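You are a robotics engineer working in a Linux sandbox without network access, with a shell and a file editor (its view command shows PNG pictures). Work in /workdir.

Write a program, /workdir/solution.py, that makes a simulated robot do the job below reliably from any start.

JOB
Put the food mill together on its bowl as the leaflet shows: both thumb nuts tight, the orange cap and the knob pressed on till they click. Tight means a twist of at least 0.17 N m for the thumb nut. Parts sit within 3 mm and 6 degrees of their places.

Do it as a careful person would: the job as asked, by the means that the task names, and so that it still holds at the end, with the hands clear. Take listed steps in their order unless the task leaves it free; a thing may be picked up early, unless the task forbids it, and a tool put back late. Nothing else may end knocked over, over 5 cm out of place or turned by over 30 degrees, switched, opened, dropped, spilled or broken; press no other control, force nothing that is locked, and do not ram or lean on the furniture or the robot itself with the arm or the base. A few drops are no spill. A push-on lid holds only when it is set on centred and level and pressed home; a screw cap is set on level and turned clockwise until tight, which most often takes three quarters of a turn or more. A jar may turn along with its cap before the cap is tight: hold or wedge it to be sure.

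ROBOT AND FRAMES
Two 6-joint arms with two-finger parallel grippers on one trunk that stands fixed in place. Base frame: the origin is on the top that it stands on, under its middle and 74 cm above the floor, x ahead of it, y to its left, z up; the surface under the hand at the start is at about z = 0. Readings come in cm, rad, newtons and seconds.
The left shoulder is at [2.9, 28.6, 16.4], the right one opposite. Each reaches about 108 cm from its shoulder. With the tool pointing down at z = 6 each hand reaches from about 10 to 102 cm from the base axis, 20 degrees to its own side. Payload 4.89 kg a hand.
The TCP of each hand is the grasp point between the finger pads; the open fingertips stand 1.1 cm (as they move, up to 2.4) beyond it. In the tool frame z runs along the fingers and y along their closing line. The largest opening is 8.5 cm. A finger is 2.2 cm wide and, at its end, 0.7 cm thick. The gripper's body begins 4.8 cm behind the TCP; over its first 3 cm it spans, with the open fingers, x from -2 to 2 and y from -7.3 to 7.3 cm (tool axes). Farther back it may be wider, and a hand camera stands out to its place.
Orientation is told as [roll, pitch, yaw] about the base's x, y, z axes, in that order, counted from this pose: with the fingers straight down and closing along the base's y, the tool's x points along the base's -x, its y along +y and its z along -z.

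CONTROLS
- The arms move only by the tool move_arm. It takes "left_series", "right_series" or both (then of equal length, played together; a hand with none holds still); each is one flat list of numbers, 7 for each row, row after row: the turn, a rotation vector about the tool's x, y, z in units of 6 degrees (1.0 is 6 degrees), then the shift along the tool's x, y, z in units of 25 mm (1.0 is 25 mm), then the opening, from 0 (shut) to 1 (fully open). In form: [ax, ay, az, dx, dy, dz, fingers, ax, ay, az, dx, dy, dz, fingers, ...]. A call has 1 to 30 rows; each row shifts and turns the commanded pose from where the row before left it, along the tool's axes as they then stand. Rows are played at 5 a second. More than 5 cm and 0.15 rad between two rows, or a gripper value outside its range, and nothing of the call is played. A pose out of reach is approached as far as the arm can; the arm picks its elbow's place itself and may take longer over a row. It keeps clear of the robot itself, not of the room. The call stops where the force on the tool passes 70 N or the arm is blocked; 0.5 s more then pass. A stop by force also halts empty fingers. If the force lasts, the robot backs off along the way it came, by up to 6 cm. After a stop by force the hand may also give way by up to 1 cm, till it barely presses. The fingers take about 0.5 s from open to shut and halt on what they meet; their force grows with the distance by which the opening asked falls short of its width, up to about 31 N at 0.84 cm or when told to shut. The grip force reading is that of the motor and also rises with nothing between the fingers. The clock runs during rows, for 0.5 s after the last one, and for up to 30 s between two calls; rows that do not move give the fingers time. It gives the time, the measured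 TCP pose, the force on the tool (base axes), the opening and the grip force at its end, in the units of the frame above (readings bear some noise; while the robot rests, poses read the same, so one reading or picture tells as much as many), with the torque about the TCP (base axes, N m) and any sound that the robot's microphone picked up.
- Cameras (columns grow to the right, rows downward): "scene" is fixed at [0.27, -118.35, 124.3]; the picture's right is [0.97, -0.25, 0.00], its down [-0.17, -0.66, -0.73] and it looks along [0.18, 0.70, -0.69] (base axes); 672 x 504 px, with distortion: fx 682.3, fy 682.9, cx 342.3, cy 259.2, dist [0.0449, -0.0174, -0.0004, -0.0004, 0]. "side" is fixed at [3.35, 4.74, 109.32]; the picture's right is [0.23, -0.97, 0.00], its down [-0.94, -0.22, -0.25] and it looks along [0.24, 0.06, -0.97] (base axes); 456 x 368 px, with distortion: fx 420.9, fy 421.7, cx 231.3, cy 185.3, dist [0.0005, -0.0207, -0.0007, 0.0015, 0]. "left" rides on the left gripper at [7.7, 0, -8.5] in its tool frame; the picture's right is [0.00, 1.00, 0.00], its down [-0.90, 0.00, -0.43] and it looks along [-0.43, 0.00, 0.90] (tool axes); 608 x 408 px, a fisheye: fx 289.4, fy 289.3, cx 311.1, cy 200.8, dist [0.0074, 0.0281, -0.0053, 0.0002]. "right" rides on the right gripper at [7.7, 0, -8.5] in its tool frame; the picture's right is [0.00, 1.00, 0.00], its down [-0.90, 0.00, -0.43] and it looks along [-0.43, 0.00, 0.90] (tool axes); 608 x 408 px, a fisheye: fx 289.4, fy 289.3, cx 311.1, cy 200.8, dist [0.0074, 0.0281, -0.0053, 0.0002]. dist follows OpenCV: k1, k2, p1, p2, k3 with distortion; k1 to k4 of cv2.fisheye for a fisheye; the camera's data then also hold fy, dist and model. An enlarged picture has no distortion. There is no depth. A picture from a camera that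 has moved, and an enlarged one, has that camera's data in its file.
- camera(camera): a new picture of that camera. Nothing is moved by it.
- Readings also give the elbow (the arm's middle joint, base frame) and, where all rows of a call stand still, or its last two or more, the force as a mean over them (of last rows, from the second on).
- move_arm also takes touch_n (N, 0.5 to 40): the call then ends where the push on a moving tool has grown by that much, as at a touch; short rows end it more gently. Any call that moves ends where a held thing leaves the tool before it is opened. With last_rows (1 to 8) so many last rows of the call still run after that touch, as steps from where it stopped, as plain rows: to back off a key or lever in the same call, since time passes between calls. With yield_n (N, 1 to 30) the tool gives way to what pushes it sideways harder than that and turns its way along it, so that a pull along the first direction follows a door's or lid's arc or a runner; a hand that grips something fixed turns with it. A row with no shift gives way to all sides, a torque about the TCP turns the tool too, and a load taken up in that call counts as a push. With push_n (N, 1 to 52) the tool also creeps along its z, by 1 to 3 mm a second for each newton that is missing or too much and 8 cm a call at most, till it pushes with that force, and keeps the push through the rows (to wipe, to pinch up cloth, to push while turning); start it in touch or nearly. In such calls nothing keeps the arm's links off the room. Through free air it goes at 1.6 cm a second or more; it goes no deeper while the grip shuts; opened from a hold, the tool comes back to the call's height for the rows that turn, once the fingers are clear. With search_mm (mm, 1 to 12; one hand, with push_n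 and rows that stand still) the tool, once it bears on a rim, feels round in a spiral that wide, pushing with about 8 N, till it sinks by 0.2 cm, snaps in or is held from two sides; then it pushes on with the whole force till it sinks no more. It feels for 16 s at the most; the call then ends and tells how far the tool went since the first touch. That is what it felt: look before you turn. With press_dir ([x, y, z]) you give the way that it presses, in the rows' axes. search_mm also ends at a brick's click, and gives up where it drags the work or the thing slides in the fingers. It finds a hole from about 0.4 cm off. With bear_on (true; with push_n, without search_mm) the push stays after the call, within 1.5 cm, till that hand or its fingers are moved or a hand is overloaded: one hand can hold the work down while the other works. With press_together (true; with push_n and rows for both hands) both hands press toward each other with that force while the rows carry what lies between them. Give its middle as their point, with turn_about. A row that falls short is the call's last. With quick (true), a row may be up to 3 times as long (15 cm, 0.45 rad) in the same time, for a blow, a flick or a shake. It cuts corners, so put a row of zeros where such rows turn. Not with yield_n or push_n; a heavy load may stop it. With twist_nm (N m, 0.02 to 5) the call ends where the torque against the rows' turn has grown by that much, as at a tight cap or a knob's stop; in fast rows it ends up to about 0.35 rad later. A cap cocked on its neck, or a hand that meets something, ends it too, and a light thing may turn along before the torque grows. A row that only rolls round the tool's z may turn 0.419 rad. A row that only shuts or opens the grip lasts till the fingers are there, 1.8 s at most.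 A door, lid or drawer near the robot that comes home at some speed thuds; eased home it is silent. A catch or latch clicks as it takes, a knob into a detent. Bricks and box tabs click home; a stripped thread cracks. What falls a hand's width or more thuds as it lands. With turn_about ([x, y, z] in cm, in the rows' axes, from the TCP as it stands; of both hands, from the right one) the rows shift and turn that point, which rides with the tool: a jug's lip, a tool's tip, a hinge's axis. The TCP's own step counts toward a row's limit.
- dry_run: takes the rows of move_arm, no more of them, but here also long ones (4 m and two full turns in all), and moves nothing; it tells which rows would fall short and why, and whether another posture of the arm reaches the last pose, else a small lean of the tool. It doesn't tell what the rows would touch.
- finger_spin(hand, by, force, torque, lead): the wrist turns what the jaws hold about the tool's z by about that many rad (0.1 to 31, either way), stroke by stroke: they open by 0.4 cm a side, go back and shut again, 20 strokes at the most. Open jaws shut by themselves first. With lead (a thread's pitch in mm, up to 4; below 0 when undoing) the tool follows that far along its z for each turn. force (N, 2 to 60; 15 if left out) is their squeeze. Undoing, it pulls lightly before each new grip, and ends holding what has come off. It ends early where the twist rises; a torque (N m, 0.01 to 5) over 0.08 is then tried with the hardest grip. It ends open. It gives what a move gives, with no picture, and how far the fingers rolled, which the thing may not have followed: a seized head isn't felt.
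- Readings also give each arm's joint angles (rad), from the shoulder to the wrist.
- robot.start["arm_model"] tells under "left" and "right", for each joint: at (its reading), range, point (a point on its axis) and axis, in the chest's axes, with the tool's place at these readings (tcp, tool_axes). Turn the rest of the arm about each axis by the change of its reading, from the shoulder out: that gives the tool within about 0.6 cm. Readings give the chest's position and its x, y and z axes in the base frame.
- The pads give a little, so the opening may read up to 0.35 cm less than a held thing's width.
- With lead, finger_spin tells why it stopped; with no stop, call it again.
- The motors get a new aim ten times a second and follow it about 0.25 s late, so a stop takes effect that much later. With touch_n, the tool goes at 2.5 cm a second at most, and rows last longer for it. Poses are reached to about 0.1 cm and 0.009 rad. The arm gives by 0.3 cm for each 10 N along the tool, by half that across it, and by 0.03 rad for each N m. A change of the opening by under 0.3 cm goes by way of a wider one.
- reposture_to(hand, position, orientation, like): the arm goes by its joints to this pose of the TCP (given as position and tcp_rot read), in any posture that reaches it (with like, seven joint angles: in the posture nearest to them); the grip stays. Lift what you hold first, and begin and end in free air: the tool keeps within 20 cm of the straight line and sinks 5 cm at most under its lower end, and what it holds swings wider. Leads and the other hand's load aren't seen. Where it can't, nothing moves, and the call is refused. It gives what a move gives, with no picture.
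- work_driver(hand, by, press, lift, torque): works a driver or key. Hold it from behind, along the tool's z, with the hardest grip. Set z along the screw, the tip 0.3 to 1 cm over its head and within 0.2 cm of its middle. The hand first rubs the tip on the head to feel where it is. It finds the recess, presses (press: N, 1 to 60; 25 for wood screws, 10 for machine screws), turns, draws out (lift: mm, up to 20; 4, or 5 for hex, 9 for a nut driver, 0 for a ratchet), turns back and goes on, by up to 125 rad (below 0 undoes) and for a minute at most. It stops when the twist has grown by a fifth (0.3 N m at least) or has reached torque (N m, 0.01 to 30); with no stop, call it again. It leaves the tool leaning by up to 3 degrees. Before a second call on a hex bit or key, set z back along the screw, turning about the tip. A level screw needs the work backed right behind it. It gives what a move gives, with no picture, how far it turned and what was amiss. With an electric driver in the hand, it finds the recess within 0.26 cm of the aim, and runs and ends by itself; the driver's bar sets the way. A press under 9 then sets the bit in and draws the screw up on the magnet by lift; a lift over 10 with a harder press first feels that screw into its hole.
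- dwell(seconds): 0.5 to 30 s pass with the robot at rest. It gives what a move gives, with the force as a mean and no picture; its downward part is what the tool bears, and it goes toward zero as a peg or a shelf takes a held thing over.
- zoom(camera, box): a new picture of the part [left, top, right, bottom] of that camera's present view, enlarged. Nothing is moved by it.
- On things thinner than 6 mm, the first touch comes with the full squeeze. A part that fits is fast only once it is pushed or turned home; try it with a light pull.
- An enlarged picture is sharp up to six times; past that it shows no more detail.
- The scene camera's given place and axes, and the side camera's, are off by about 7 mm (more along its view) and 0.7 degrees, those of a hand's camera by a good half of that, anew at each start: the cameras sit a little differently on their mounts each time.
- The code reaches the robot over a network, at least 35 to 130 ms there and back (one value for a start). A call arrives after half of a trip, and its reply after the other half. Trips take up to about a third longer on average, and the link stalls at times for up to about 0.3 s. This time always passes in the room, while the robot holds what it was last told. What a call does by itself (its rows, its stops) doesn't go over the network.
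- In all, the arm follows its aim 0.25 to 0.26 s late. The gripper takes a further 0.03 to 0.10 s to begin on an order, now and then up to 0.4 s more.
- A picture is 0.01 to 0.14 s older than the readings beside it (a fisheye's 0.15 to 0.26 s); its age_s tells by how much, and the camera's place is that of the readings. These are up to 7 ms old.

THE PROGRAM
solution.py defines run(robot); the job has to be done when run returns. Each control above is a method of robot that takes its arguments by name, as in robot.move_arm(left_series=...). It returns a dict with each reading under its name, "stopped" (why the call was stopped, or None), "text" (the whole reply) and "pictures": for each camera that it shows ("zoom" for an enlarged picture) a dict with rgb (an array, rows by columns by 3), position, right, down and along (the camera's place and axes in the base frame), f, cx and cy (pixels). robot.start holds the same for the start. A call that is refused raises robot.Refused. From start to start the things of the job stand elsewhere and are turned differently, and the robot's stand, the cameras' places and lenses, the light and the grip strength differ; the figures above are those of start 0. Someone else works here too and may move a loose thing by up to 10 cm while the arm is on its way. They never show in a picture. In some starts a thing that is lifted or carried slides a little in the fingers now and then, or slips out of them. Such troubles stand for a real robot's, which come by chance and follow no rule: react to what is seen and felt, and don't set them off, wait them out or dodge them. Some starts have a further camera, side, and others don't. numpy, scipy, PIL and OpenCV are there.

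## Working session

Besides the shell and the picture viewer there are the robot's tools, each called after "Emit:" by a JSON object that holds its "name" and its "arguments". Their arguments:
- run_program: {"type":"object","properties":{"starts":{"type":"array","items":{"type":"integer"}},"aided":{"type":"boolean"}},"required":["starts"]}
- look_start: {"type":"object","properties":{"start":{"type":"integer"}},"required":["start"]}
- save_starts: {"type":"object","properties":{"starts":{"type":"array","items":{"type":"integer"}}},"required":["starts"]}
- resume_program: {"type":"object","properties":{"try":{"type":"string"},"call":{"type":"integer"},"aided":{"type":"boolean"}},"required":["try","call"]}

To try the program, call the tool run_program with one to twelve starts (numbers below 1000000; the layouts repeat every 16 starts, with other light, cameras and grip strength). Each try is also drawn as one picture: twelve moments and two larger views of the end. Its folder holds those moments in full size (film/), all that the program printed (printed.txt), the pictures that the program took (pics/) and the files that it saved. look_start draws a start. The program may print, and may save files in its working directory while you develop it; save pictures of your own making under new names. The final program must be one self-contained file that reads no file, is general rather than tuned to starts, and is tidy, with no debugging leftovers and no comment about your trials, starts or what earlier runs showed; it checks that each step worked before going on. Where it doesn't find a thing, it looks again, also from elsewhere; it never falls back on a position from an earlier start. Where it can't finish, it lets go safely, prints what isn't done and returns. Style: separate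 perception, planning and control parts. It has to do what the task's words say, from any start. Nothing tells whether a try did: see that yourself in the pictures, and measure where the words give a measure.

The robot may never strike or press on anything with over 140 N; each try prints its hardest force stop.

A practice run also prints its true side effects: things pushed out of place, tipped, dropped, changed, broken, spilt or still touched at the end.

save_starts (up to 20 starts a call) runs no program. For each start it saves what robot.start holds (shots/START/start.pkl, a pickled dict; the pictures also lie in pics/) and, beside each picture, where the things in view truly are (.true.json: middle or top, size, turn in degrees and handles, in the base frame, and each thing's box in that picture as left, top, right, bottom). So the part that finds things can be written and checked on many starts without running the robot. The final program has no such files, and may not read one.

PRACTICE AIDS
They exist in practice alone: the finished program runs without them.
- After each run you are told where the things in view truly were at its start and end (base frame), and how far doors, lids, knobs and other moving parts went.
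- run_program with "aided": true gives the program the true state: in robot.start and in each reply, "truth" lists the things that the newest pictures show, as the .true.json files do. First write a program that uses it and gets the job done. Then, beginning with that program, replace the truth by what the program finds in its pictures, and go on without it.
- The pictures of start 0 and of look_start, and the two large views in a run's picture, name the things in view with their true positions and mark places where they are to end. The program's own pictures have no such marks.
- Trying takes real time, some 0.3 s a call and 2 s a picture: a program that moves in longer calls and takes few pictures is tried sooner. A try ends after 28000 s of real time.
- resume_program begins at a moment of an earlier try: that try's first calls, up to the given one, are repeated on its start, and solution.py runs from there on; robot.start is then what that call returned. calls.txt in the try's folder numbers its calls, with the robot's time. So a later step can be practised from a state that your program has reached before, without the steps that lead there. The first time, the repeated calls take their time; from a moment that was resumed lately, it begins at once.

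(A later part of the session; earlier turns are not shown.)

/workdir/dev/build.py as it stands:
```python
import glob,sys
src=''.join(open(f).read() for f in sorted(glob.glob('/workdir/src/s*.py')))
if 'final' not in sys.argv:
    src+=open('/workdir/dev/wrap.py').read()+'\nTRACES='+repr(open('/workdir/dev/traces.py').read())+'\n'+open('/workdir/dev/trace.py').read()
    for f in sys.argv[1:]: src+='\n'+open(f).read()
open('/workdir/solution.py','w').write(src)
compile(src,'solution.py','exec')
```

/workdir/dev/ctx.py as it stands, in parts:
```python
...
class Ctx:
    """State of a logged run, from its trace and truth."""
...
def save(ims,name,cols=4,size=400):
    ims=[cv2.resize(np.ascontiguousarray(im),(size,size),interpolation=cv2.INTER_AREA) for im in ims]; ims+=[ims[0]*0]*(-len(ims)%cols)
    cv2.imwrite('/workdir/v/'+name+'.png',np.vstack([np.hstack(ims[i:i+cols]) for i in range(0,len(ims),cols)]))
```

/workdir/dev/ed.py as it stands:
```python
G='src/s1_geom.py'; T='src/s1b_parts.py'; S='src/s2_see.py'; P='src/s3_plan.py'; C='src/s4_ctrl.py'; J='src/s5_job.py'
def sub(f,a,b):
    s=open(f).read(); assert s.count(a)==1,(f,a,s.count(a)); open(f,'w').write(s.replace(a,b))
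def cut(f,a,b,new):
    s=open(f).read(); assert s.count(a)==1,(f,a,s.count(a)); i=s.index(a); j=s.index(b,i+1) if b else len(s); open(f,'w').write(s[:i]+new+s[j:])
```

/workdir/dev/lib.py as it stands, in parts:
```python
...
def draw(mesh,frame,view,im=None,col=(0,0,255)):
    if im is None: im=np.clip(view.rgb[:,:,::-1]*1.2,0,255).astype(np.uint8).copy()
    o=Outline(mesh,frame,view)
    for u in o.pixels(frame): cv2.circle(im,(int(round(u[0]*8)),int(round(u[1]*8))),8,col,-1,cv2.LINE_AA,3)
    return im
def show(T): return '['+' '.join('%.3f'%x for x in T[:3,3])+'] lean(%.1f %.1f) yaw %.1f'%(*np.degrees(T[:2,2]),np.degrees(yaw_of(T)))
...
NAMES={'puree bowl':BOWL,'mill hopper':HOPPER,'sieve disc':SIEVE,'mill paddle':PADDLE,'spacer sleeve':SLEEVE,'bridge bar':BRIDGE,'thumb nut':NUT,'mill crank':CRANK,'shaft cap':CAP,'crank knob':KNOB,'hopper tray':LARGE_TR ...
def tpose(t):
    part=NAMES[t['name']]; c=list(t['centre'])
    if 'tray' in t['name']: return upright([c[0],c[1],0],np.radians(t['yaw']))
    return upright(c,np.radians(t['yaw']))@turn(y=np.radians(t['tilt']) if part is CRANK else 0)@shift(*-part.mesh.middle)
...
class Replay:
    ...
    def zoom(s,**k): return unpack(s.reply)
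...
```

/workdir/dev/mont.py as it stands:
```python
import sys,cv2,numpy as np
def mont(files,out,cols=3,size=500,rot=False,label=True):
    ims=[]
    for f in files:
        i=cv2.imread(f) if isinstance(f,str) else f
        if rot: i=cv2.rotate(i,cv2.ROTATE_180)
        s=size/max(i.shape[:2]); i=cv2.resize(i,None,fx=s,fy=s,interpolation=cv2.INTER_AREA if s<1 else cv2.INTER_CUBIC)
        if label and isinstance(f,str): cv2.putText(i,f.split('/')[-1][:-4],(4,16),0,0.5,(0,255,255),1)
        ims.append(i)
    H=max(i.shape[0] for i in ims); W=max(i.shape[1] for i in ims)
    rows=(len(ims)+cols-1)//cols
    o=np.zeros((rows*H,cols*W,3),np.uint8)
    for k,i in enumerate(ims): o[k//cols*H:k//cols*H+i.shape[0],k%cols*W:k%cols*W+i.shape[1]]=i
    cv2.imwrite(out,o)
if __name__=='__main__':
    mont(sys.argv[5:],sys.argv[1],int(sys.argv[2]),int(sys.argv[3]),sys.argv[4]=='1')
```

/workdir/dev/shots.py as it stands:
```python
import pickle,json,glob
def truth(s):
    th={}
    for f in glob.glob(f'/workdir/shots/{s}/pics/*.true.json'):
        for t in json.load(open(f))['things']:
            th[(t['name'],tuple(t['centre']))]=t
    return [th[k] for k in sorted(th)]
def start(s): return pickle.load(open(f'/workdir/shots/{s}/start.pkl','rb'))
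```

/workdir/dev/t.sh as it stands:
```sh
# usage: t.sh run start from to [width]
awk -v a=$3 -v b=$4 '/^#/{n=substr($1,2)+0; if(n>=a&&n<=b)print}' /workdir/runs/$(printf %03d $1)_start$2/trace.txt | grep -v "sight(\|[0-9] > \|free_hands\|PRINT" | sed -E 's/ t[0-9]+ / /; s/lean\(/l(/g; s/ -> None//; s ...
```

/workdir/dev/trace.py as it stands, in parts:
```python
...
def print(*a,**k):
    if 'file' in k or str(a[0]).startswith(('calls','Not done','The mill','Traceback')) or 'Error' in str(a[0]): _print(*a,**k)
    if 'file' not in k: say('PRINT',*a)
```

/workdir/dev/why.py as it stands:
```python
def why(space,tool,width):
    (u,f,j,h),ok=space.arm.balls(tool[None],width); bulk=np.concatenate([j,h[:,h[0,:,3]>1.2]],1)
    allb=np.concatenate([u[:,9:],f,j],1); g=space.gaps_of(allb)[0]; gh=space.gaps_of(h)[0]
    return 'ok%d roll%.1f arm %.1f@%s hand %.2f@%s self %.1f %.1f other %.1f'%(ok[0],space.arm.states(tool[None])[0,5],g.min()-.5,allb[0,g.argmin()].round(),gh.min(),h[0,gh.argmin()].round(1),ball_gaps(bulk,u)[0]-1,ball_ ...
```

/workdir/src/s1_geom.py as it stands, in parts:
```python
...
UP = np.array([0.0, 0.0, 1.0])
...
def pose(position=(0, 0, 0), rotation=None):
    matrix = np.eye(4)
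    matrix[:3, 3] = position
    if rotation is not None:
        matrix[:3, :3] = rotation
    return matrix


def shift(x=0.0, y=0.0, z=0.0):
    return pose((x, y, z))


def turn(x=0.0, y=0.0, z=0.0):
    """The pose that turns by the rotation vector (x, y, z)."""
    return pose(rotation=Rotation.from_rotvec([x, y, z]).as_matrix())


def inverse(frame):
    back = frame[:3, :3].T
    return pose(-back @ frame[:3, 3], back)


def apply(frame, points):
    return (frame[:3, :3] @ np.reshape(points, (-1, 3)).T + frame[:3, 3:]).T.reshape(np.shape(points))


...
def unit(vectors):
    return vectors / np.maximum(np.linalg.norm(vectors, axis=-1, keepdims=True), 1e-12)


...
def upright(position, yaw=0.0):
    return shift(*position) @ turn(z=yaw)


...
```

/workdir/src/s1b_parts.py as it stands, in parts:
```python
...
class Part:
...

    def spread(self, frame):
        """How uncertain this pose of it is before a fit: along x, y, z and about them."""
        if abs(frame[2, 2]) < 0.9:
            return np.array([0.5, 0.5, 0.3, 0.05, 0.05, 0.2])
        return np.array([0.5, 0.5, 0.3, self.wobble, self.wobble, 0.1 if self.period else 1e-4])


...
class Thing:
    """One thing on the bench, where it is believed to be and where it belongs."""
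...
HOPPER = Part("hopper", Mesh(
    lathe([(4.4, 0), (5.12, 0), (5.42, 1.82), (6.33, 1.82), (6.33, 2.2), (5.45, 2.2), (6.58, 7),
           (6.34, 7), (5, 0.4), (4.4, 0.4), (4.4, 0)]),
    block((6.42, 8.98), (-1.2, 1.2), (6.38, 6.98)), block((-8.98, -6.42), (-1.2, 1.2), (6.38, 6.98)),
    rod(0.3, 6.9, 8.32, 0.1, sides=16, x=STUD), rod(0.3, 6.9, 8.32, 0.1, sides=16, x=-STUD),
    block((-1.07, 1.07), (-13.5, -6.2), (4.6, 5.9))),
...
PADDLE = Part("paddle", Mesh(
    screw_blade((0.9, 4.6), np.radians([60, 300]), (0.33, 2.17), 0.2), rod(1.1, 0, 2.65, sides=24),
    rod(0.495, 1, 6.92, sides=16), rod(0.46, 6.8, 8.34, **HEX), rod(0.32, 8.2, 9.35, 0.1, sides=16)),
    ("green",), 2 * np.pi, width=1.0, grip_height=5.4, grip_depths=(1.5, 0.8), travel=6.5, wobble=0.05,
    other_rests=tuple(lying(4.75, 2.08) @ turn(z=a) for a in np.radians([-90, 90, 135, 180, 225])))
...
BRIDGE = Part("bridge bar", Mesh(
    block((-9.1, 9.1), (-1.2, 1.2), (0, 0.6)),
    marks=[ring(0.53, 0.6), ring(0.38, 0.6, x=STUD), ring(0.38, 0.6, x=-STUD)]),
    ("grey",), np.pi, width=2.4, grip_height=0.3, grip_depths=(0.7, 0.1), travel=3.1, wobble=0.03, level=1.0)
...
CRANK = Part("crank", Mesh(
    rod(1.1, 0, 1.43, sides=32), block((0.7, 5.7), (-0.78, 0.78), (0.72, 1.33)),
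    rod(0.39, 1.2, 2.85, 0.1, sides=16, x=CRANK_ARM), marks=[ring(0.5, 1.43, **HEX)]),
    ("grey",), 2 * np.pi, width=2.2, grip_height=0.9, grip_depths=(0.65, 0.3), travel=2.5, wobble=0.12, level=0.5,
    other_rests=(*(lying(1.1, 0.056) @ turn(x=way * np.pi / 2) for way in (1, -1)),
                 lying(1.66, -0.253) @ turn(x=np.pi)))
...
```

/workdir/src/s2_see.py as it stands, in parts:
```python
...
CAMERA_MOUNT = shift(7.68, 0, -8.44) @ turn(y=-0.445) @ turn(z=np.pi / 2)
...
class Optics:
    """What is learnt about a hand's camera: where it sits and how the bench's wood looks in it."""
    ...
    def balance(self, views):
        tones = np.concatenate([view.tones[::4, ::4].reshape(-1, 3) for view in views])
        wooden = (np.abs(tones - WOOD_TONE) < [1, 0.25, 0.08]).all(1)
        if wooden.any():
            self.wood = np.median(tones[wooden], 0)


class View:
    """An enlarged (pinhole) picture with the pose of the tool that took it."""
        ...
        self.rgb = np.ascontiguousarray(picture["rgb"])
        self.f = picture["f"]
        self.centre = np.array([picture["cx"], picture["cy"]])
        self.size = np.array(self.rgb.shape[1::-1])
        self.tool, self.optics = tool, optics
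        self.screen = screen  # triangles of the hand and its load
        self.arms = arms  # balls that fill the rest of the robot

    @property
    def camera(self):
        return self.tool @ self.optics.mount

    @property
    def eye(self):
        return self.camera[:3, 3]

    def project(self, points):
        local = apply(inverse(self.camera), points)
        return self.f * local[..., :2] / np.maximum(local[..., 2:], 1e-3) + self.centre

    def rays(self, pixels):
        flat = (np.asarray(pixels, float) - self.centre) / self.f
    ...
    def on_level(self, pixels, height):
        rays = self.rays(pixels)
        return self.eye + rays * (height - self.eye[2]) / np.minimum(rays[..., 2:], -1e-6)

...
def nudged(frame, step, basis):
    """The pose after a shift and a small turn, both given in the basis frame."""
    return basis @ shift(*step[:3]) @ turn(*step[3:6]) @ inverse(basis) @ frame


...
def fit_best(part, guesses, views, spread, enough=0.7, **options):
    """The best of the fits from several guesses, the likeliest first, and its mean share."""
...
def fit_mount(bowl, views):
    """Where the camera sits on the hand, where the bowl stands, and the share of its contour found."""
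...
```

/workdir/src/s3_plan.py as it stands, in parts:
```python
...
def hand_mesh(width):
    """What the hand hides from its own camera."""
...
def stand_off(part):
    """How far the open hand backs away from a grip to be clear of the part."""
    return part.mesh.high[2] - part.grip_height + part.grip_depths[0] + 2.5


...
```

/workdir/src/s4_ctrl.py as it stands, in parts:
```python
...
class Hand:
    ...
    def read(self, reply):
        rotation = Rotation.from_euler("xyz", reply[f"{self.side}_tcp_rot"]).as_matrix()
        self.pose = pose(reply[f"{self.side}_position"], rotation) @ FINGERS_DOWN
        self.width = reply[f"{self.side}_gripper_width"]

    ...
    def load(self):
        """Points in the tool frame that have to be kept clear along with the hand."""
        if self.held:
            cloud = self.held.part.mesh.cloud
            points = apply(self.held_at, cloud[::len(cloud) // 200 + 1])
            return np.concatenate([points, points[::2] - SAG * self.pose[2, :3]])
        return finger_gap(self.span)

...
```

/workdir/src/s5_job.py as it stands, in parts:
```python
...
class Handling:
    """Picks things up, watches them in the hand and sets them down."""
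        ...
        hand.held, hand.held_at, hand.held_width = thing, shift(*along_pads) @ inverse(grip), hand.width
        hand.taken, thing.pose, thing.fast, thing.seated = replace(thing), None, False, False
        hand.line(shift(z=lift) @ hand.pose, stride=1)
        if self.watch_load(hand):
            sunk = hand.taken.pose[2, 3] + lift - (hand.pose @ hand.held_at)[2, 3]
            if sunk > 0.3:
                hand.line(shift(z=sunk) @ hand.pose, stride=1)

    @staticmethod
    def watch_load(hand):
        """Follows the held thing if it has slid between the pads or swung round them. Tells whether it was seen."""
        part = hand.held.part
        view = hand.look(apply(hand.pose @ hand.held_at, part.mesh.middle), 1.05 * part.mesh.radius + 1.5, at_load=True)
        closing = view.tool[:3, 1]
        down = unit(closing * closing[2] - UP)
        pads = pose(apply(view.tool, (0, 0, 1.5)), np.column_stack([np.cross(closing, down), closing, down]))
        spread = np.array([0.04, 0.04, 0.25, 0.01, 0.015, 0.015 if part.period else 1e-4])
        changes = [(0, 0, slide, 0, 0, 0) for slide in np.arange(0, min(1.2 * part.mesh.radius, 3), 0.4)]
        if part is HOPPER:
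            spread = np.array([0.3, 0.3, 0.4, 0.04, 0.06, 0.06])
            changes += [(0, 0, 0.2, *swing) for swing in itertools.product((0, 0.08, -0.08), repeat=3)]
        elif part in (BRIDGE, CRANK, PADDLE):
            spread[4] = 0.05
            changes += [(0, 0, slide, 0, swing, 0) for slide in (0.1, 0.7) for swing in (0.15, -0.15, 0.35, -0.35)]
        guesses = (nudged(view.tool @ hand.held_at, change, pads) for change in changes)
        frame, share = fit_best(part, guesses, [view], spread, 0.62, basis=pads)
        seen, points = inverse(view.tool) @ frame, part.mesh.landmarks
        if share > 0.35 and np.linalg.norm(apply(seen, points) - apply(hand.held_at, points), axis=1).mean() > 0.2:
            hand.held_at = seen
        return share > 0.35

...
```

View /workdir/v/m.png

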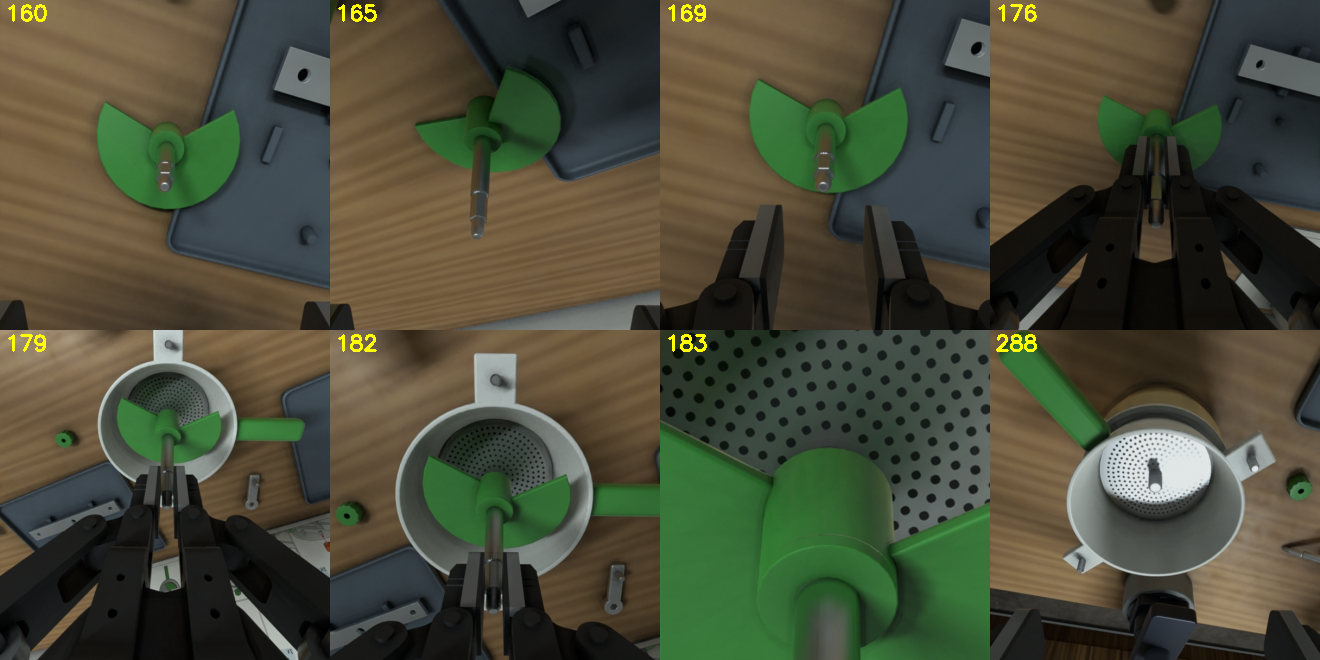

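```bash
cd /workdir; cat > dev/fin.py <<'E'
exec(open('/workdir/dev/ctx.py').read())
import json
class Fin:
    """Views of a run of the final build, from its pictures alone."""
    def __init__(s,d):
        s.d='/workdir/runs/'+d; s.ns=sorted(int(f.split('/')[-1].split('_')[0]) for f in glob.glob(s.d+'/pics/*zoom.png')); s.opt={'left':Optics(),'right':Optics()}
        bowl=None
        for side,ov,cal in (('left',s.ns[:5],s.ns[10:14]),('right',s.ns[5:10],s.ns[14:18])):
            s.opt[side].balance([s.view(n,side) for n in ov]); vs=[s.view(n,side) for n in cal]
            g=np.mean([v.on_level(v.size/2,3.5) for v in vs],0)
            m,f,sh=fit_mount(upright([*g[:2],0]),vs); s.opt[side].mount=m; print(side,show(f),round(sh,2))
    def view(s,n,side,width=8.5):
        p=json.load(open('%s/pics/%03d_zoom.json'%(s.d,n))); p['rgb']=cv2.imread('%s/pics/%03d_zoom.png'%(s.d,n))[:,:,::-1]
        cam=pose(p['position'],Rotation.from_matrix(np.c_[p['right'],p['down'],p['along']]).as_matrix()); tool=cam@inverse(CAMERA_MOUNT)
        return View(p,tool,s.opt[side],apply(tool,hand_mesh(width).triangles),np.array([[0,0,500,1.]]))
E
cat > dev/q6.py <<'E'
exec(open('/workdir/dev/fin.py').read())
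F=Fin('037_start85'); 
vs=[F.view(n,'right',w) for n,w in((160,8.5),(165,8.5),(169,2.7))]
f,sh=fit_best(PADDLE,[tpose(dict(name='mill paddle',centre=[42.1,-32.1,4.7],yaw=-166))],vs,PADDLE.spread(np.eye(4))); print(show(f),sh)
class H: pass
h=H(); h.held=Thing(PADDLE); v=F.view(176,'right',1.0); h.held_at=inverse(shift(z=-3)@v.tool)@f; ims=[]
_fp=fit_pose
def fit_pose(part,guess,views,*a,**k):
    r=_fp(part,guess,views,*a,**k); print('   ',show(guess),'->',show(r[0]),r[1]); return r
for n in (176,179):
    v=F.view(n,'right',1.0); h.pose=v.tool; h.look=lambda *a,**k:v
    print(n,Handling.watch_load(h),show(h.pose@h.held_at)); ims.append(draw(PADDLE.mesh,h.pose@h.held_at,v))
save(ims,'m',2,600)
E
OMP_NUM_THREADS=1 python3 dev/q6.py
```

```text
left [22.420 6.385 0.005] lean(0.0 0.0) yaw 0.0 0.78
right [22.427 6.447 0.003] lean(0.0 0.0) yaw 0.0 0.76
[41.156 -32.287 0.056] lean(-1.4 -0.7) yaw -166.1 0.8299560752721401
    [41.156 -32.287 3.056] lean(-1.4 -0.7) yaw -166.1 -> [41.091 -32.325 3.106] lean(-1.2 -0.5) yaw -165.8 [0.856]
176 True [41.156 -32.287 3.056] lean(-1.4 -0.7) yaw -166.1
    [22.374 6.492 15.701] lean(-1.1 0.3) yaw 155.7 -> [21.988 6.708 15.644] lean(3.5 -2.1) yaw 155.4 [0.213]
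    [22.374 6.493 15.301] lean(-1.1 0.3) yaw 155.7 -> [22.137 6.644 15.327] lean(1.5 -1.2) yaw 155.4 [0.22]
    [22.375 6.494 14.901] lean(-1.1 0.3) yaw 155.7 -> [22.325 6.493 14.959] lean(-0.6 0.3) yaw 156.0 [0.226]
    [22.376 6.496 14.501] lean(-1.1 0.3) yaw 155.7 -> [22.429 6.424 14.635] lean(-1.6 0.9) yaw 155.6 [0.258]
    [22.376 6.497 14.101] lean(-1.1 0.3) yaw 155.7 -> [22.543 6.378 14.251] lean(-2.6 1.4) yaw 155.8 [0.225]
    [22.377 6.498 13.701] lean(-1.1 0.3) yaw 155.7 -> [22.470 6.371 13.778] lean(-1.9 1.4) yaw 155.8 [0.221]
    [22.377 6.499 13.301] lean(-1.1 0.3) yaw 155.7 -> [22.485 6.457 13.501] lean(-1.9 0.8) yaw 155.7 [0.266]
    [22.378 6.501 12.901] lean(-1.1 0.3) yaw 155.7 -> [22.277 6.579 13.098] lean(-0.3 -0.1) yaw 155.8 [0.272]
    [21.709 6.792 15.633] lean(6.7 -3.2) yaw 155.8 -> [21.336 6.853 15.994] lean(10.8 -4.3) yaw 156.0 [0.231]
    [23.036 6.193 15.679] lean(-8.9 3.9) yaw 155.7 -> [23.339 6.011 16.025] lean(-12.4 5.9) yaw 155.7 [0.306]
    [20.843 7.182 15.844] lean(16.9 -7.8) yaw 155.8 -> [21.029 6.922 15.899] lean(14.5 -5.3) yaw 156.2 [0.332]
    [23.887 5.808 15.949] lean(-19.0 8.4) yaw 155.7 -> [23.678 5.872 15.890] lean(-16.5 7.7) yaw 156.2 [0.442]
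    [21.710 6.794 15.033] lean(6.7 -3.2) yaw 155.8 -> [21.400 6.815 15.253] lean(9.7 -3.6) yaw 155.8 [0.273]
    [23.037 6.195 15.079] lean(-8.9 3.9) yaw 155.7 -> [23.393 6.046 15.406] lean(-12.4 5.4) yaw 155.5 [0.2]
    [20.844 7.183 15.244] lean(16.9 -7.8) yaw 155.8 -> [21.041 7.150 15.449] lean(14.9 -7.3) yaw 155.6 [0.225]
    [23.888 5.810 15.349] lean(-19.0 8.4) yaw 155.7 -> [24.030 5.743 15.516] lean(-20.2 9.4) yaw 155.3 [0.43]
179 True [23.678 5.872 15.890] lean(-16.5 7.7) yaw 156.2
```

View /workdir/v/m.png

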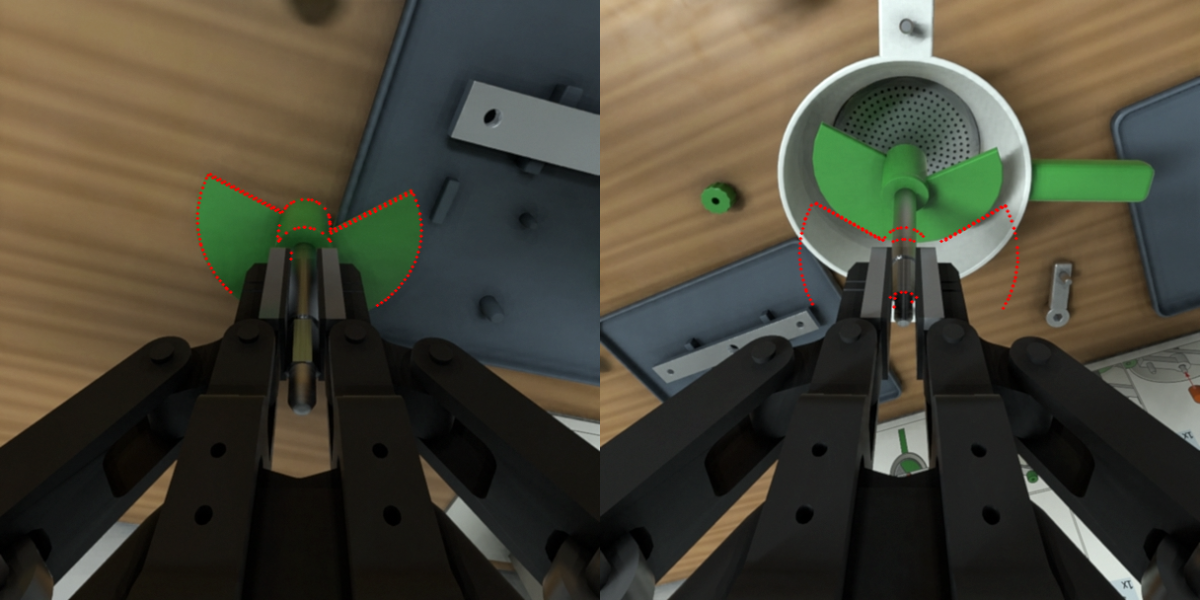

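```bash
cd /workdir; cat > dev/q7.py <<'E'
exec(open('/workdir/dev/ctx.py').read())
import collections
def held_cases(run,starts):
    for st in starts:
        c=Ctx(run,st); part=None; L=[l for l in c.trace.splitlines() if l.startswith('#')]
        for j,l in enumerate(L):
            m=_re.search(r'locate\((\w+),([a-z ]+)\)',l)
            if m: part={p.name:p for p in NAMES.values()}[m[2]]
            m=_re.search(r'watch_load\((\w+)\) -> (\w+) w\S+ held \[(.*?)\] lean\((.*?)\) yaw (\S+)',l)
            if m:
                i=int(l.split()[0][1:]); lx,ly=np.radians(list(map(float,m[4].split())))
                f=shift(*map(float,m[3].split()))@turn(-ly,lx)@turn(z=np.radians(float(m[5])))
                yield st,i,part,c.view(i),f
if __name__=='__main__':
    out=collections.defaultdict(list)
    for st,i,part,v,f in held_cases(36,(48,49,50,52,55,56,57,60,61,62)):
        t=time.time(); g,s=fit_best(part,[f],[v],[.04,.04,.25,.015,.015,.015]); out[part.name].append((round(s,2),st,i,time.time()-t))
    for k,v in out.items(): v.sort(); print(k,len(v),'median',v[len(v)//2][0],[(float(a),b,c) for a,b,c,_ in v[:5]],'ms %.0f'%(1000*np.median([x[3] for x in v])))
E
OMP_NUM_THREADS=1 python3 dev/q7.py
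```

```text
orange cap 22 median 0.93 [(0.51, 52, 545), (0.87, 48, 80), (0.88, 50, 598), (0.88, 60, 80), (0.9, 48, 608)] ms 18
crank 24 median 0.79 [(0.45, 50, 498), (0.55, 50, 554), (0.74, 48, 103), (0.74, 50, 101), (0.74, 57, 799)] ms 18
knob 18 median 0.94 [(0.83, 57, 932), (0.84, 48, 725), (0.85, 48, 722), (0.86, 49, 514), (0.88, 57, 935)] ms 16
hopper 25 median 0.72 [(0.61, 57, 149), (0.64, 61, 288), (0.66, 56, 148), (0.67, 50, 148), (0.68, 49, 116)] ms 24
sieve disc 20 median 0.85 [(0.81, 50, 179), (0.81, 62, 228), (0.82, 60, 178), (0.82, 62, 231), (0.83, 48, 241)] ms 17
paddle 20 median 0.91 [(0.83, 62, 264), (0.84, 50, 219), (0.84, 62, 267), (0.87, 55, 218), (0.88, 49, 186)] ms 17
sleeve 26 median 0.89 [(0.61, 55, 270), (0.69, 52, 293), (0.72, 56, 254), (0.77, 52, 290), (0.79, 57, 370)] ms 17
bridge bar 24 median 0.92 [(0.76, 60, 302), (0.85, 61, 469), (0.86, 49, 269), (0.86, 52, 340), (0.86, 57, 460)] ms 15
thumb nut 49 median 0.79 [(0.72, 56, 465), (0.75, 52, 429), (0.75, 55, 503), (0.75, 56, 427), (0.75, 56, 474)] ms 23
```

```bash
cd /workdir; cat > dev/q8.py <<'E'
exec(open('/workdir/dev/q7.py').read().split('if __name__')[0])
ims=[]
for st,i,part,v,f in held_cases(36,(50,52,55,57)):
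    if (st,i) in ((52,545),(50,498),(50,554),(55,270),(57,149),(52,293)):
        g,s=fit_best(part,[f],[v],[.04,.04,.25,.015,.015,.015]); ims.append(draw(part.mesh,g,v))
save(ims,'m',3,400)
E
OMP_NUM_THREADS=1 python3 dev/q8.py; bash dev/t.sh 36 50 498 498 200;  bash dev/t.sh 36 50 554 554 200; bash dev/t.sh 36 52 545 545 200
```

```text
#498 watch_load(left) -> True w0.81 held [41.19 18.12 0.78] l(-15.8 17.9) yaw 12.2 err[0.39 -0.86 -1.42] dyaw16.2 tilt8.0
#554 watch_load(left) -> True w2.20 held [31.12 14.69 18.70] l(-0.0 -0.2) yaw -4.1 err[-0.09 0.32 0.13] dyaw7.9 tilt3.0
#545 watch_load(left) -> True w1.75 held [16.01 17.72 3.03] l(0.1 0.1) yaw -0.3 err[-0.08 0.03 0.03] dyaw0.0 tilt0.0
#545 pick w1.75 held [16.01 17.72 3.03] l(0.1 0.1) yaw -0.3 err[-0.08 0.03 0.03] dyaw0.0 tilt0.0
```

View /workdir/v/m.png

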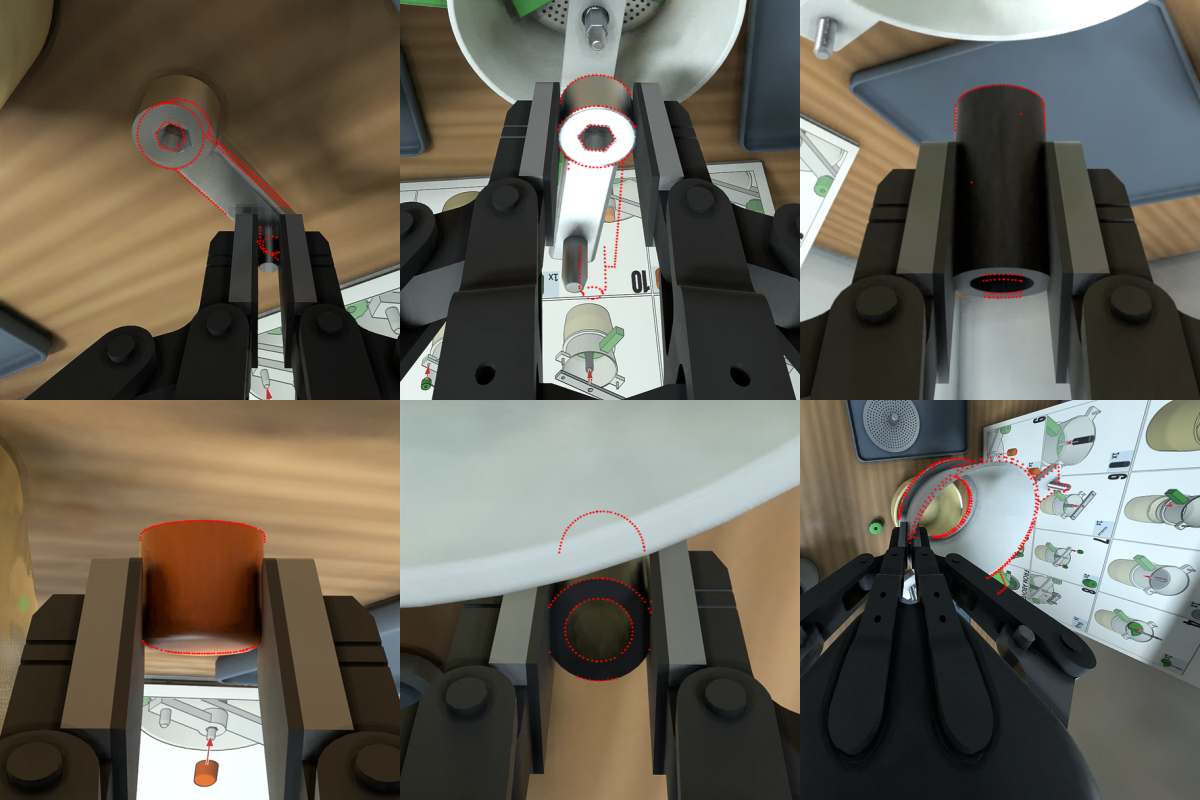

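```bash
cd /workdir; cat > /tmp/e.py <<'E'
exec(open('dev/ed.py').read())
cut(J,'''        changes = [(0, 0, slide, 0, 0, 0) for slide in''','''    @staticmethod
    def release''','''        slides = np.arange(0, min(1.2 * part.mesh.radius, 3.5), 0.4)
        leans = swings = twists = [0]
        if part is HOPPER:
            spread = np.array([0.3, 0.3, 0.4, 0.04, 0.06, 0.06])
            leans = swings = twists = [0, 0.08, -0.08]
        elif part in (BRIDGE, CRANK, PADDLE):
            spread[4] = 0.05
            swings, twists = np.linspace(-0.36, 0.36, 9), [0, 0.14, -0.14]
        changes = np.array(list(itertools.product([0], [0], slides, leans, swings, twists)))
        changes = changes[np.argsort(np.linalg.norm(changes * [1, 1, 1, 8, 8, 16], axis=1))]
        guesses = (nudged(view.tool @ hand.held_at, change, pads) for change in changes)
        frame, share = fit_best(part, guesses, [view], spread, 0.65, basis=pads)
        seen, points = inverse(view.tool) @ frame, part.mesh.landmarks
        moved = np.linalg.norm(apply(seen, points) - apply(hand.held_at, points), axis=1).mean() > 0.2
        if share < (0.52 if moved else 0.35):
            return False
        if moved:
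            hand.held_at = seen
        return True

''')
E
python3 /tmp/e.py; OMP_NUM_THREADS=1 python3 dev/q6.py | grep -v "^    \[" ; cat > dev/q8.py <<'E'
exec(open('/workdir/dev/q7.py').read().split('if __name__')[0])
rng=np.random.default_rng(1); out=collections.defaultdict(list)
class H: pass
for st,i,part,v,f in held_cases(36,map(int,sys.argv[1:])):
    g,s=fit_best(part,[f],[v],[.04,.04,.25,.015,.015,.015])
    closing=v.tool[:3,1]; down=unit(closing*closing[2]-UP); pads=pose(apply(v.tool,(0,0,1.5)),np.column_stack([np.cross(closing,down),closing,down]))
    for k in range(2):
        ch=k*np.array([0,0,rng.uniform(0,min(1.1*part.mesh.radius,3)),0,rng.uniform(-.3,.3)*(part in(BRIDGE,CRANK,PADDLE))+rng.uniform(-.1,.1)*(part is HOPPER),0])
        h=H(); h.held=Thing(part); h.pose=v.tool; h.look=lambda *a,**k:v; h.held_at=inverse(v.tool)@inverse(nudged(np.eye(4),ch,pads))@f
        t=time.time(); ok=Handling.watch_load(h); e=np.linalg.norm((h.pose@h.held_at)[:3,3]-g[:3,3])
        out[part.name].append((e,time.time()-t))
        if not ok or e>.25: print(st,i,part.name,ch[[2,4]],ok,'%.2f s %.2f'%(e,s),err(inverse(g)@h.pose@h.held_at))
for k,v in out.items(): v=np.array(v); print(k,len(v),np.median(v,0),v.max(0))
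E
export OMP_NUM_THREADS=1; (python3 dev/q8.py 48 49 50 52 > /tmp/a.txt & python3 dev/q8.py 55 56 57 60 > /tmp/b.txt; wait); cat /tmp/a.txt /tmp/b.txt
```

```text
left [22.420 6.385 0.005] lean(0.0 0.0) yaw 0.0 0.78
right [22.427 6.447 0.003] lean(0.0 0.0) yaw 0.0 0.76
[41.156 -32.287 0.056] lean(-1.4 -0.7) yaw -166.1 0.8299560752721401
176 True [41.156 -32.287 3.056] lean(-1.4 -0.7) yaw -166.1
179 True [20.962 7.115 12.128] lean(14.4 -6.6) yaw 155.1
48 351 bridge bar [ 2.891 -0.21 ] True 0.59 s 0.91 d[0.012 -0.022 0.592] r[0.14 -3.61 -0.14]
49 269 bridge bar [2.322 0.018] True 0.58 s 0.86 d[-0.022 -0.004 0.584] r[0.06 -4.27 -0.03]
50 293 bridge bar [2.738 0.009] True 0.33 s 0.93 d[-0.023 0.023 0.330] r[0.04 1.96 -0.14]
50 305 bridge bar [ 1.869 -0.001] True 0.57 s 0.88 d[0.007 0.050 0.566] r[-0.13 4.53 -0.38]
50 498 crank [0. 0.] False 0.07 s 0.45 d[-0.042 -0.023 -0.053] r[-0.47 0.57 1.23]
50 498 crank [ 2.962 -0.056] True 1.29 s 0.45 d[-0.118 0.620 1.127] r[9.06 13.64 -7.25]
52 101 crank [2.752 0.214] True 0.38 s 0.84 d[-0.250 -0.020 0.284] r[-0.22 1.27 0.13]
52 328 bridge bar [ 2.238 -0.085] True 0.58 s 0.93 d[-0.013 0.050 0.574] r[-0.24 3.73 -0.36]
orange cap 24 [0.031 0.01 ] [0.198 0.036]
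crank 30 [0.05  0.019] [1.291 2.743]
knob 22 [0.042 0.008] [0.189 0.033]
hopper 16 [0.081 0.026] [0.174 2.464]
sieve disc 16 [0.042 0.01 ] [0.145 0.046]
paddle 16 [0.066 0.009] [0.17  0.176]
sleeve 16 [0.058 0.01 ] [0.193 0.046]
bridge bar 16 [0.124 0.007] [0.592 0.131]
thumb nut 40 [0.028 0.017] [0.153 0.106]
55 370 bridge bar [0.737 0.161] True 0.78 s 0.87 d[-0.025 -0.021 0.777] r[0.16 -6.65 -0.12]
56 302 bridge bar [ 1.611 -0.029] True 0.95 s 0.88 d[0.052 0.051 0.949] r[-0.48 7.64 -0.36]
57 144 hopper [ 2.623 -0.084] True 0.30 s 0.73 d[-0.097 0.139 0.253] r[0.40 2.26 2.48]
57 448 bridge bar [ 0.14  -0.259] True 0.44 s 0.94 d[0.040 -0.016 -0.442] r[0.04 -4.50 0.15]
60 143 hopper [ 1.668 -0.074] True 0.36 s 0.74 d[-0.264 0.107 0.219] r[0.96 1.48 1.15]
60 146 hopper [ 2.752 -0.056] True 0.42 s 0.76 d[-0.316 0.118 0.247] r[1.23 1.64 0.78]
60 290 bridge bar [ 1.596 -0.082] True 0.29 s 0.94 d[-0.010 -0.006 0.293] r[-0.03 1.76 0.05]
60 302 bridge bar [2.789 0.224] True 0.87 s 0.76 d[0.041 0.057 0.872] r[-0.40 7.17 -0.52]
sleeve 26 [0.049 0.012] [0.173 0.056]
knob 14 [0.062 0.008] [0.193 0.037]
thumb nut 48 [0.023 0.016] [0.142 0.128]
hopper 16 [0.059 0.032] [0.417 4.242]
sieve disc 16 [0.054 0.012] [0.171 0.038]
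paddle 16 [0.072 0.011] [0.222 0.163]
bridge bar 16 [0.057 0.007] [0.951 0.152]
crank 16 [0.056 0.015] [0.115 1.143]
orange cap 18 [0.044 0.01 ] [0.167 0.025]
```

View /workdir/v/m.png

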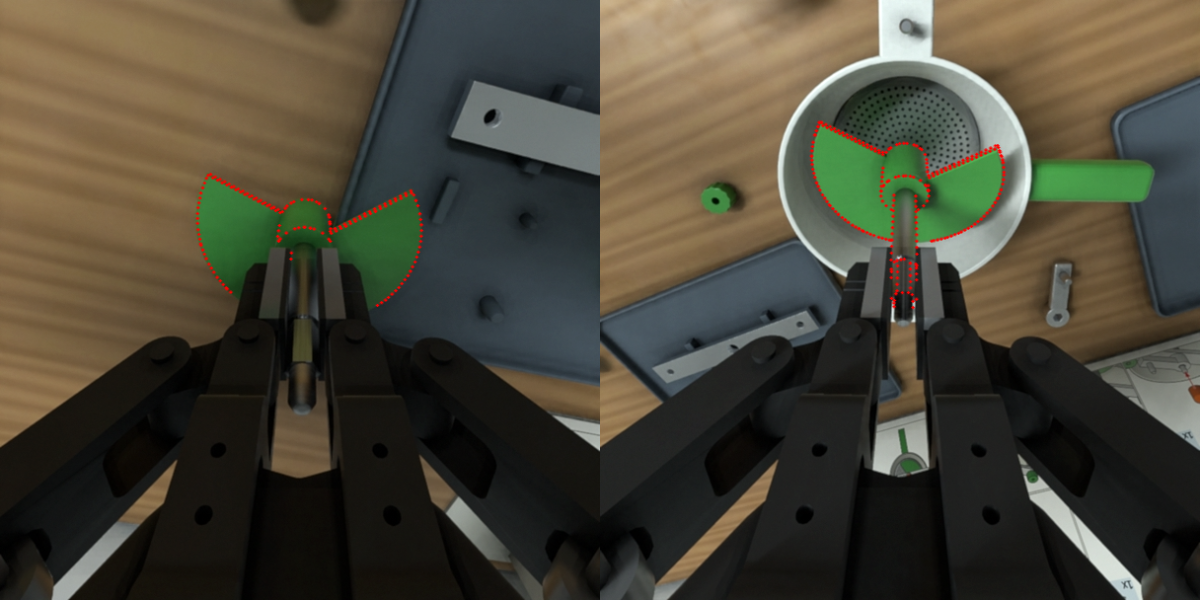

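```bash
cd /workdir; cat > /tmp/e.py <<'E'
exec(open('dev/ed.py').read())
sub(J,"        frame, share = fit_best(part, guesses, [view], spread, 0.65, basis=pads)\n","        frame, share = fit_best(part, guesses, [view], spread, {HOPPER: 0.64, BRIDGE: 0.82}.get(part, 0.7), basis=pads)\n")
sub(J,"min(1.2 * part.mesh.radius, 3.5), 0.4)","min(1.2 * part.mesh.radius, part.mesh.high[2] - part.grip_height + part.grip_depths[0] + 0.3), 0.4)")
sub(J,"        slides = np.arange(0, min(1.2 * part.mesh.radius, part.mesh.high[2] - part.grip_height + part.grip_depths[0] + 0.3), 0.4)\n","        slides = np.arange(0, part.grip_length + 0.3, 0.4)\n")
sub(T,'''    def spread(self, frame):''','''    @property
    def grip_length(self):
        """How much of it is between the fingers at the deepest grip from above."""
        return self.mesh.high[2] - self.grip_height + self.grip_depths[0]

    def spread(self, frame):''')
sub(P,"    return part.mesh.high[2] - part.grip_height + part.grip_depths[0] + 2.5\n","    return part.grip_length + 2.5\n")
sub('dev/q8.py',"min(1.1*part.mesh.radius,3)","part.grip_length")
E
python3 /tmp/e.py; export OMP_NUM_THREADS=1; python3 dev/q6.py | tail -1; python3 -c "
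exec(open('dev/lib.py').read())
print([(p.name,round(p.grip_length,1),round(1.2*p.mesh.radius,1)) for p in NAMES.values() if p.grip_depths])"; (python3 dev/q8.py 48 49 50 52 > /tmp/a.txt & python3 dev/q8.py 55 56 57 60 > /tmp/b.txt; wait); cat /tmp/a.txt /tmp/b.txt | grep "True\|False"
```

```text
179 True [20.962 7.115 12.128] lean(14.4 -6.6) yaw 155.1
[('hopper', np.float64(4.1), np.float64(12.6)), ('sieve disc', np.float64(1.8), np.float64(6.1)), ('paddle', np.float64(5.4), np.float64(8.4)), ('sleeve', np.float64(2.2), np.float64(2.4)), ('bridge bar', np.float64(1.0), np.float64(11.0)), ('thumb nut', np.float64(1.2), np.float64(1.8)), ('crank', np.float64(2.6), np.float64(4.4)), ('orange cap', np.float64(1.3), np.float64(1.4)), ('knob', np.float64(2.7), np.float64(2.5))]
48 148 hopper [1.155 0.096] True 0.32 s 0.73 d[-0.098 0.195 0.236] r[1.52 2.10 -0.35]
48 277 paddle [2.777 0.007] True 0.26 s 0.95 d[0.035 0.098 0.233] r[2.05 -0.34 0.86]
50 498 crank [0. 0.] False 0.07 s 0.45 d[-0.042 -0.023 -0.053] r[-0.47 0.57 1.23]
50 498 crank [ 2.567 -0.056] True 1.31 s 0.45 d[-0.084 0.623 1.153] r[8.44 12.65 -7.06]
52 101 crank [2.385 0.214] True 0.26 s 0.84 d[-0.174 -0.015 0.198] r[-0.26 0.91 0.10]
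56 214 paddle [2.113 0.175] True 0.27 s 0.94 d[0.066 0.063 0.254] r[2.65 -1.06 -0.55]
57 144 hopper [ 3.603 -0.084] True 0.25 s 0.73 d[-0.101 0.118 0.198] r[0.26 1.76 -0.53]
57 149 hopper [ 0.466 -0.082] True 0.34 s 0.61 d[-0.109 0.222 0.232] r[2.34 0.13 2.60]
60 143 hopper [ 2.291 -0.074] True 0.73 s 0.74 d[-0.572 0.123 0.433] r[0.50 3.21 0.26]
60 146 hopper [ 3.78  -0.056] True 0.58 s 0.76 d[-0.432 0.147 0.358] r[1.85 2.55 0.99]
60 213 paddle [3.892 0.279] True 0.35 s 0.94 d[0.069 0.013 0.346] r[-2.94 0.03 1.05]
```

```bash
cd /workdir; cat > /tmp/e.py <<'E'
exec(open('dev/ed.py').read())
cut(J,'''        guesses = (nudged(view.tool @ hand.held_at, change, pads)''','''    @staticmethod
    def release''','''        expected, points = view.tool @ hand.held_at, part.mesh.landmarks
        guesses = (nudged(expected, change, pads) for change in changes)
        frame, share = fit_best(part, guesses, [view], spread, {HOPPER: 0.64, BRIDGE: 0.82}.get(part, 0.7), basis=pads)
        if np.linalg.norm(apply(frame, points) - apply(expected, points), axis=1).mean() < 0.2:
            return share > 0.35
        frame, share = fit_best(part, [frame], [view], spread, basis=pads)
        if share > 0.52:
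            hand.held_at = inverse(view.tool) @ frame
        return share > 0.52

''')
E
python3 /tmp/e.py; export OMP_NUM_THREADS=1; python3 dev/q6.py | tail -1; (python3 dev/q8.py 48 49 50 52 > /tmp/a.txt & python3 dev/q8.py 55 56 57 60 > /tmp/b.txt; wait); cat /tmp/a.txt /tmp/b.txt | grep "True\|False"; python3 dev/build.py final; awk 'length>120' solution.py; grep -n "def watch_load" -A30 solution.py
```

```text
179 True [20.998 7.092 12.038] lean(14.2 -6.5) yaw 154.7
50 498 crank [0. 0.] True 0.78 s 0.45 d[0.333 -0.291 -0.647] r[-8.65 -5.81 -1.62]
50 498 crank [ 2.567 -0.056] True 1.35 s 0.45 d[-0.093 0.634 1.185] r[8.53 12.99 -7.14]
57 149 hopper [ 0. -0.] True 0.30 s 0.61 d[-0.137 0.205 0.168] r[2.13 -1.97 4.68]
57 149 hopper [ 0.466 -0.082] True 0.28 s 0.61 d[-0.069 0.178 0.210] r[2.19 -0.19 3.29]
60 143 hopper [ 2.291 -0.074] True 0.30 s 0.74 d[-0.233 0.101 0.159] r[0.68 0.97 1.02]
60 146 hopper [ 3.78  -0.056] True 0.25 s 0.76 d[-0.200 0.075 0.138] r[0.68 0.81 0.52]
1827:    def watch_load(hand):
1828-        """Follows the held thing if it has slid between the pads or swung round them. Tells whether it was seen."""
1829-        part = hand.held.part
1830-        view = hand.look(apply(hand.pose @ hand.held_at, part.mesh.middle), 1.05 * part.mesh.radius + 1.5, at_load=True)
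1831-        closing = view.tool[:3, 1]
1832-        down = unit(closing * closing[2] - UP)
1833-        pads = pose(apply(view.tool, (0, 0, 1.5)), np.column_stack([np.cross(closing, down), closing, down]))
1834-        spread = np.array([0.04, 0.04, 0.25, 0.01, 0.015, 0.015 if part.period else 1e-4])
1835-        slides = np.arange(0, part.grip_length + 0.3, 0.4)
1836-        leans = swings = twists = [0]
1837-        if part is HOPPER:
1838-            spread = np.array([0.3, 0.3, 0.4, 0.04, 0.06, 0.06])
1839-            leans = swings = twists = [0, 0.08, -0.08]
1840-        elif part in (BRIDGE, CRANK, PADDLE):
1841-            spread[4] = 0.05
1842-            swings, twists = np.linspace(-0.36, 0.36, 9), [0, 0.14, -0.14]
1843-        changes = np.array(list(itertools.product([0], [0], slides, leans, swings, twists)))
1844-        changes = changes[np.argsort(np.linalg.norm(changes * [1, 1, 1, 8, 8, 16], axis=1))]
1845-        expected, points = view.tool @ hand.held_at, part.mesh.landmarks
1846-        guesses = (nudged(expected, change, pads) for change in changes)
1847-        frame, share = fit_best(part, guesses, [view], spread, {HOPPER: 0.64, BRIDGE: 0.82}.get(part, 0.7), basis=pads)
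1848-        if np.linalg.norm(apply(frame, points) - apply(expected, points), axis=1).mean() < 0.2:
1849-            return share > 0.35
1850-        frame, share = fit_best(part, [frame], [view], spread, basis=pads)
1851-        if share > 0.52:
1852-            hand.held_at = inverse(view.tool) @ frame
1853-        return share > 0.52
1854-
1855-    @staticmethod
1856-    def release(hand):
1857-        thing, hand.held = hand.held, None
```

```bash
cd /workdir; bash dev/t.sh 36 57 144 149 200
```

```text
#144 watch_load(left) -> True w0.47 held [30.76 39.29 3.01] l(-4.2 -0.9) yaw -90.5 err[0.01 0.26 0.01] dyaw-3.5 tilt4.0
#145 pick w0.47 held [30.80 39.38 3.32] l(-4.3 -1.0) yaw -90.5 err[-0.06 0.25 0.11] dyaw-3.5 tilt5.0
#149 watch_load(left) -> True w0.38 held [26.33 11.26 10.56] l(-0.7 -8.5) yaw 27.8 err[-0.09 0.02 0.14] dyaw-4.2 tilt12.0
```

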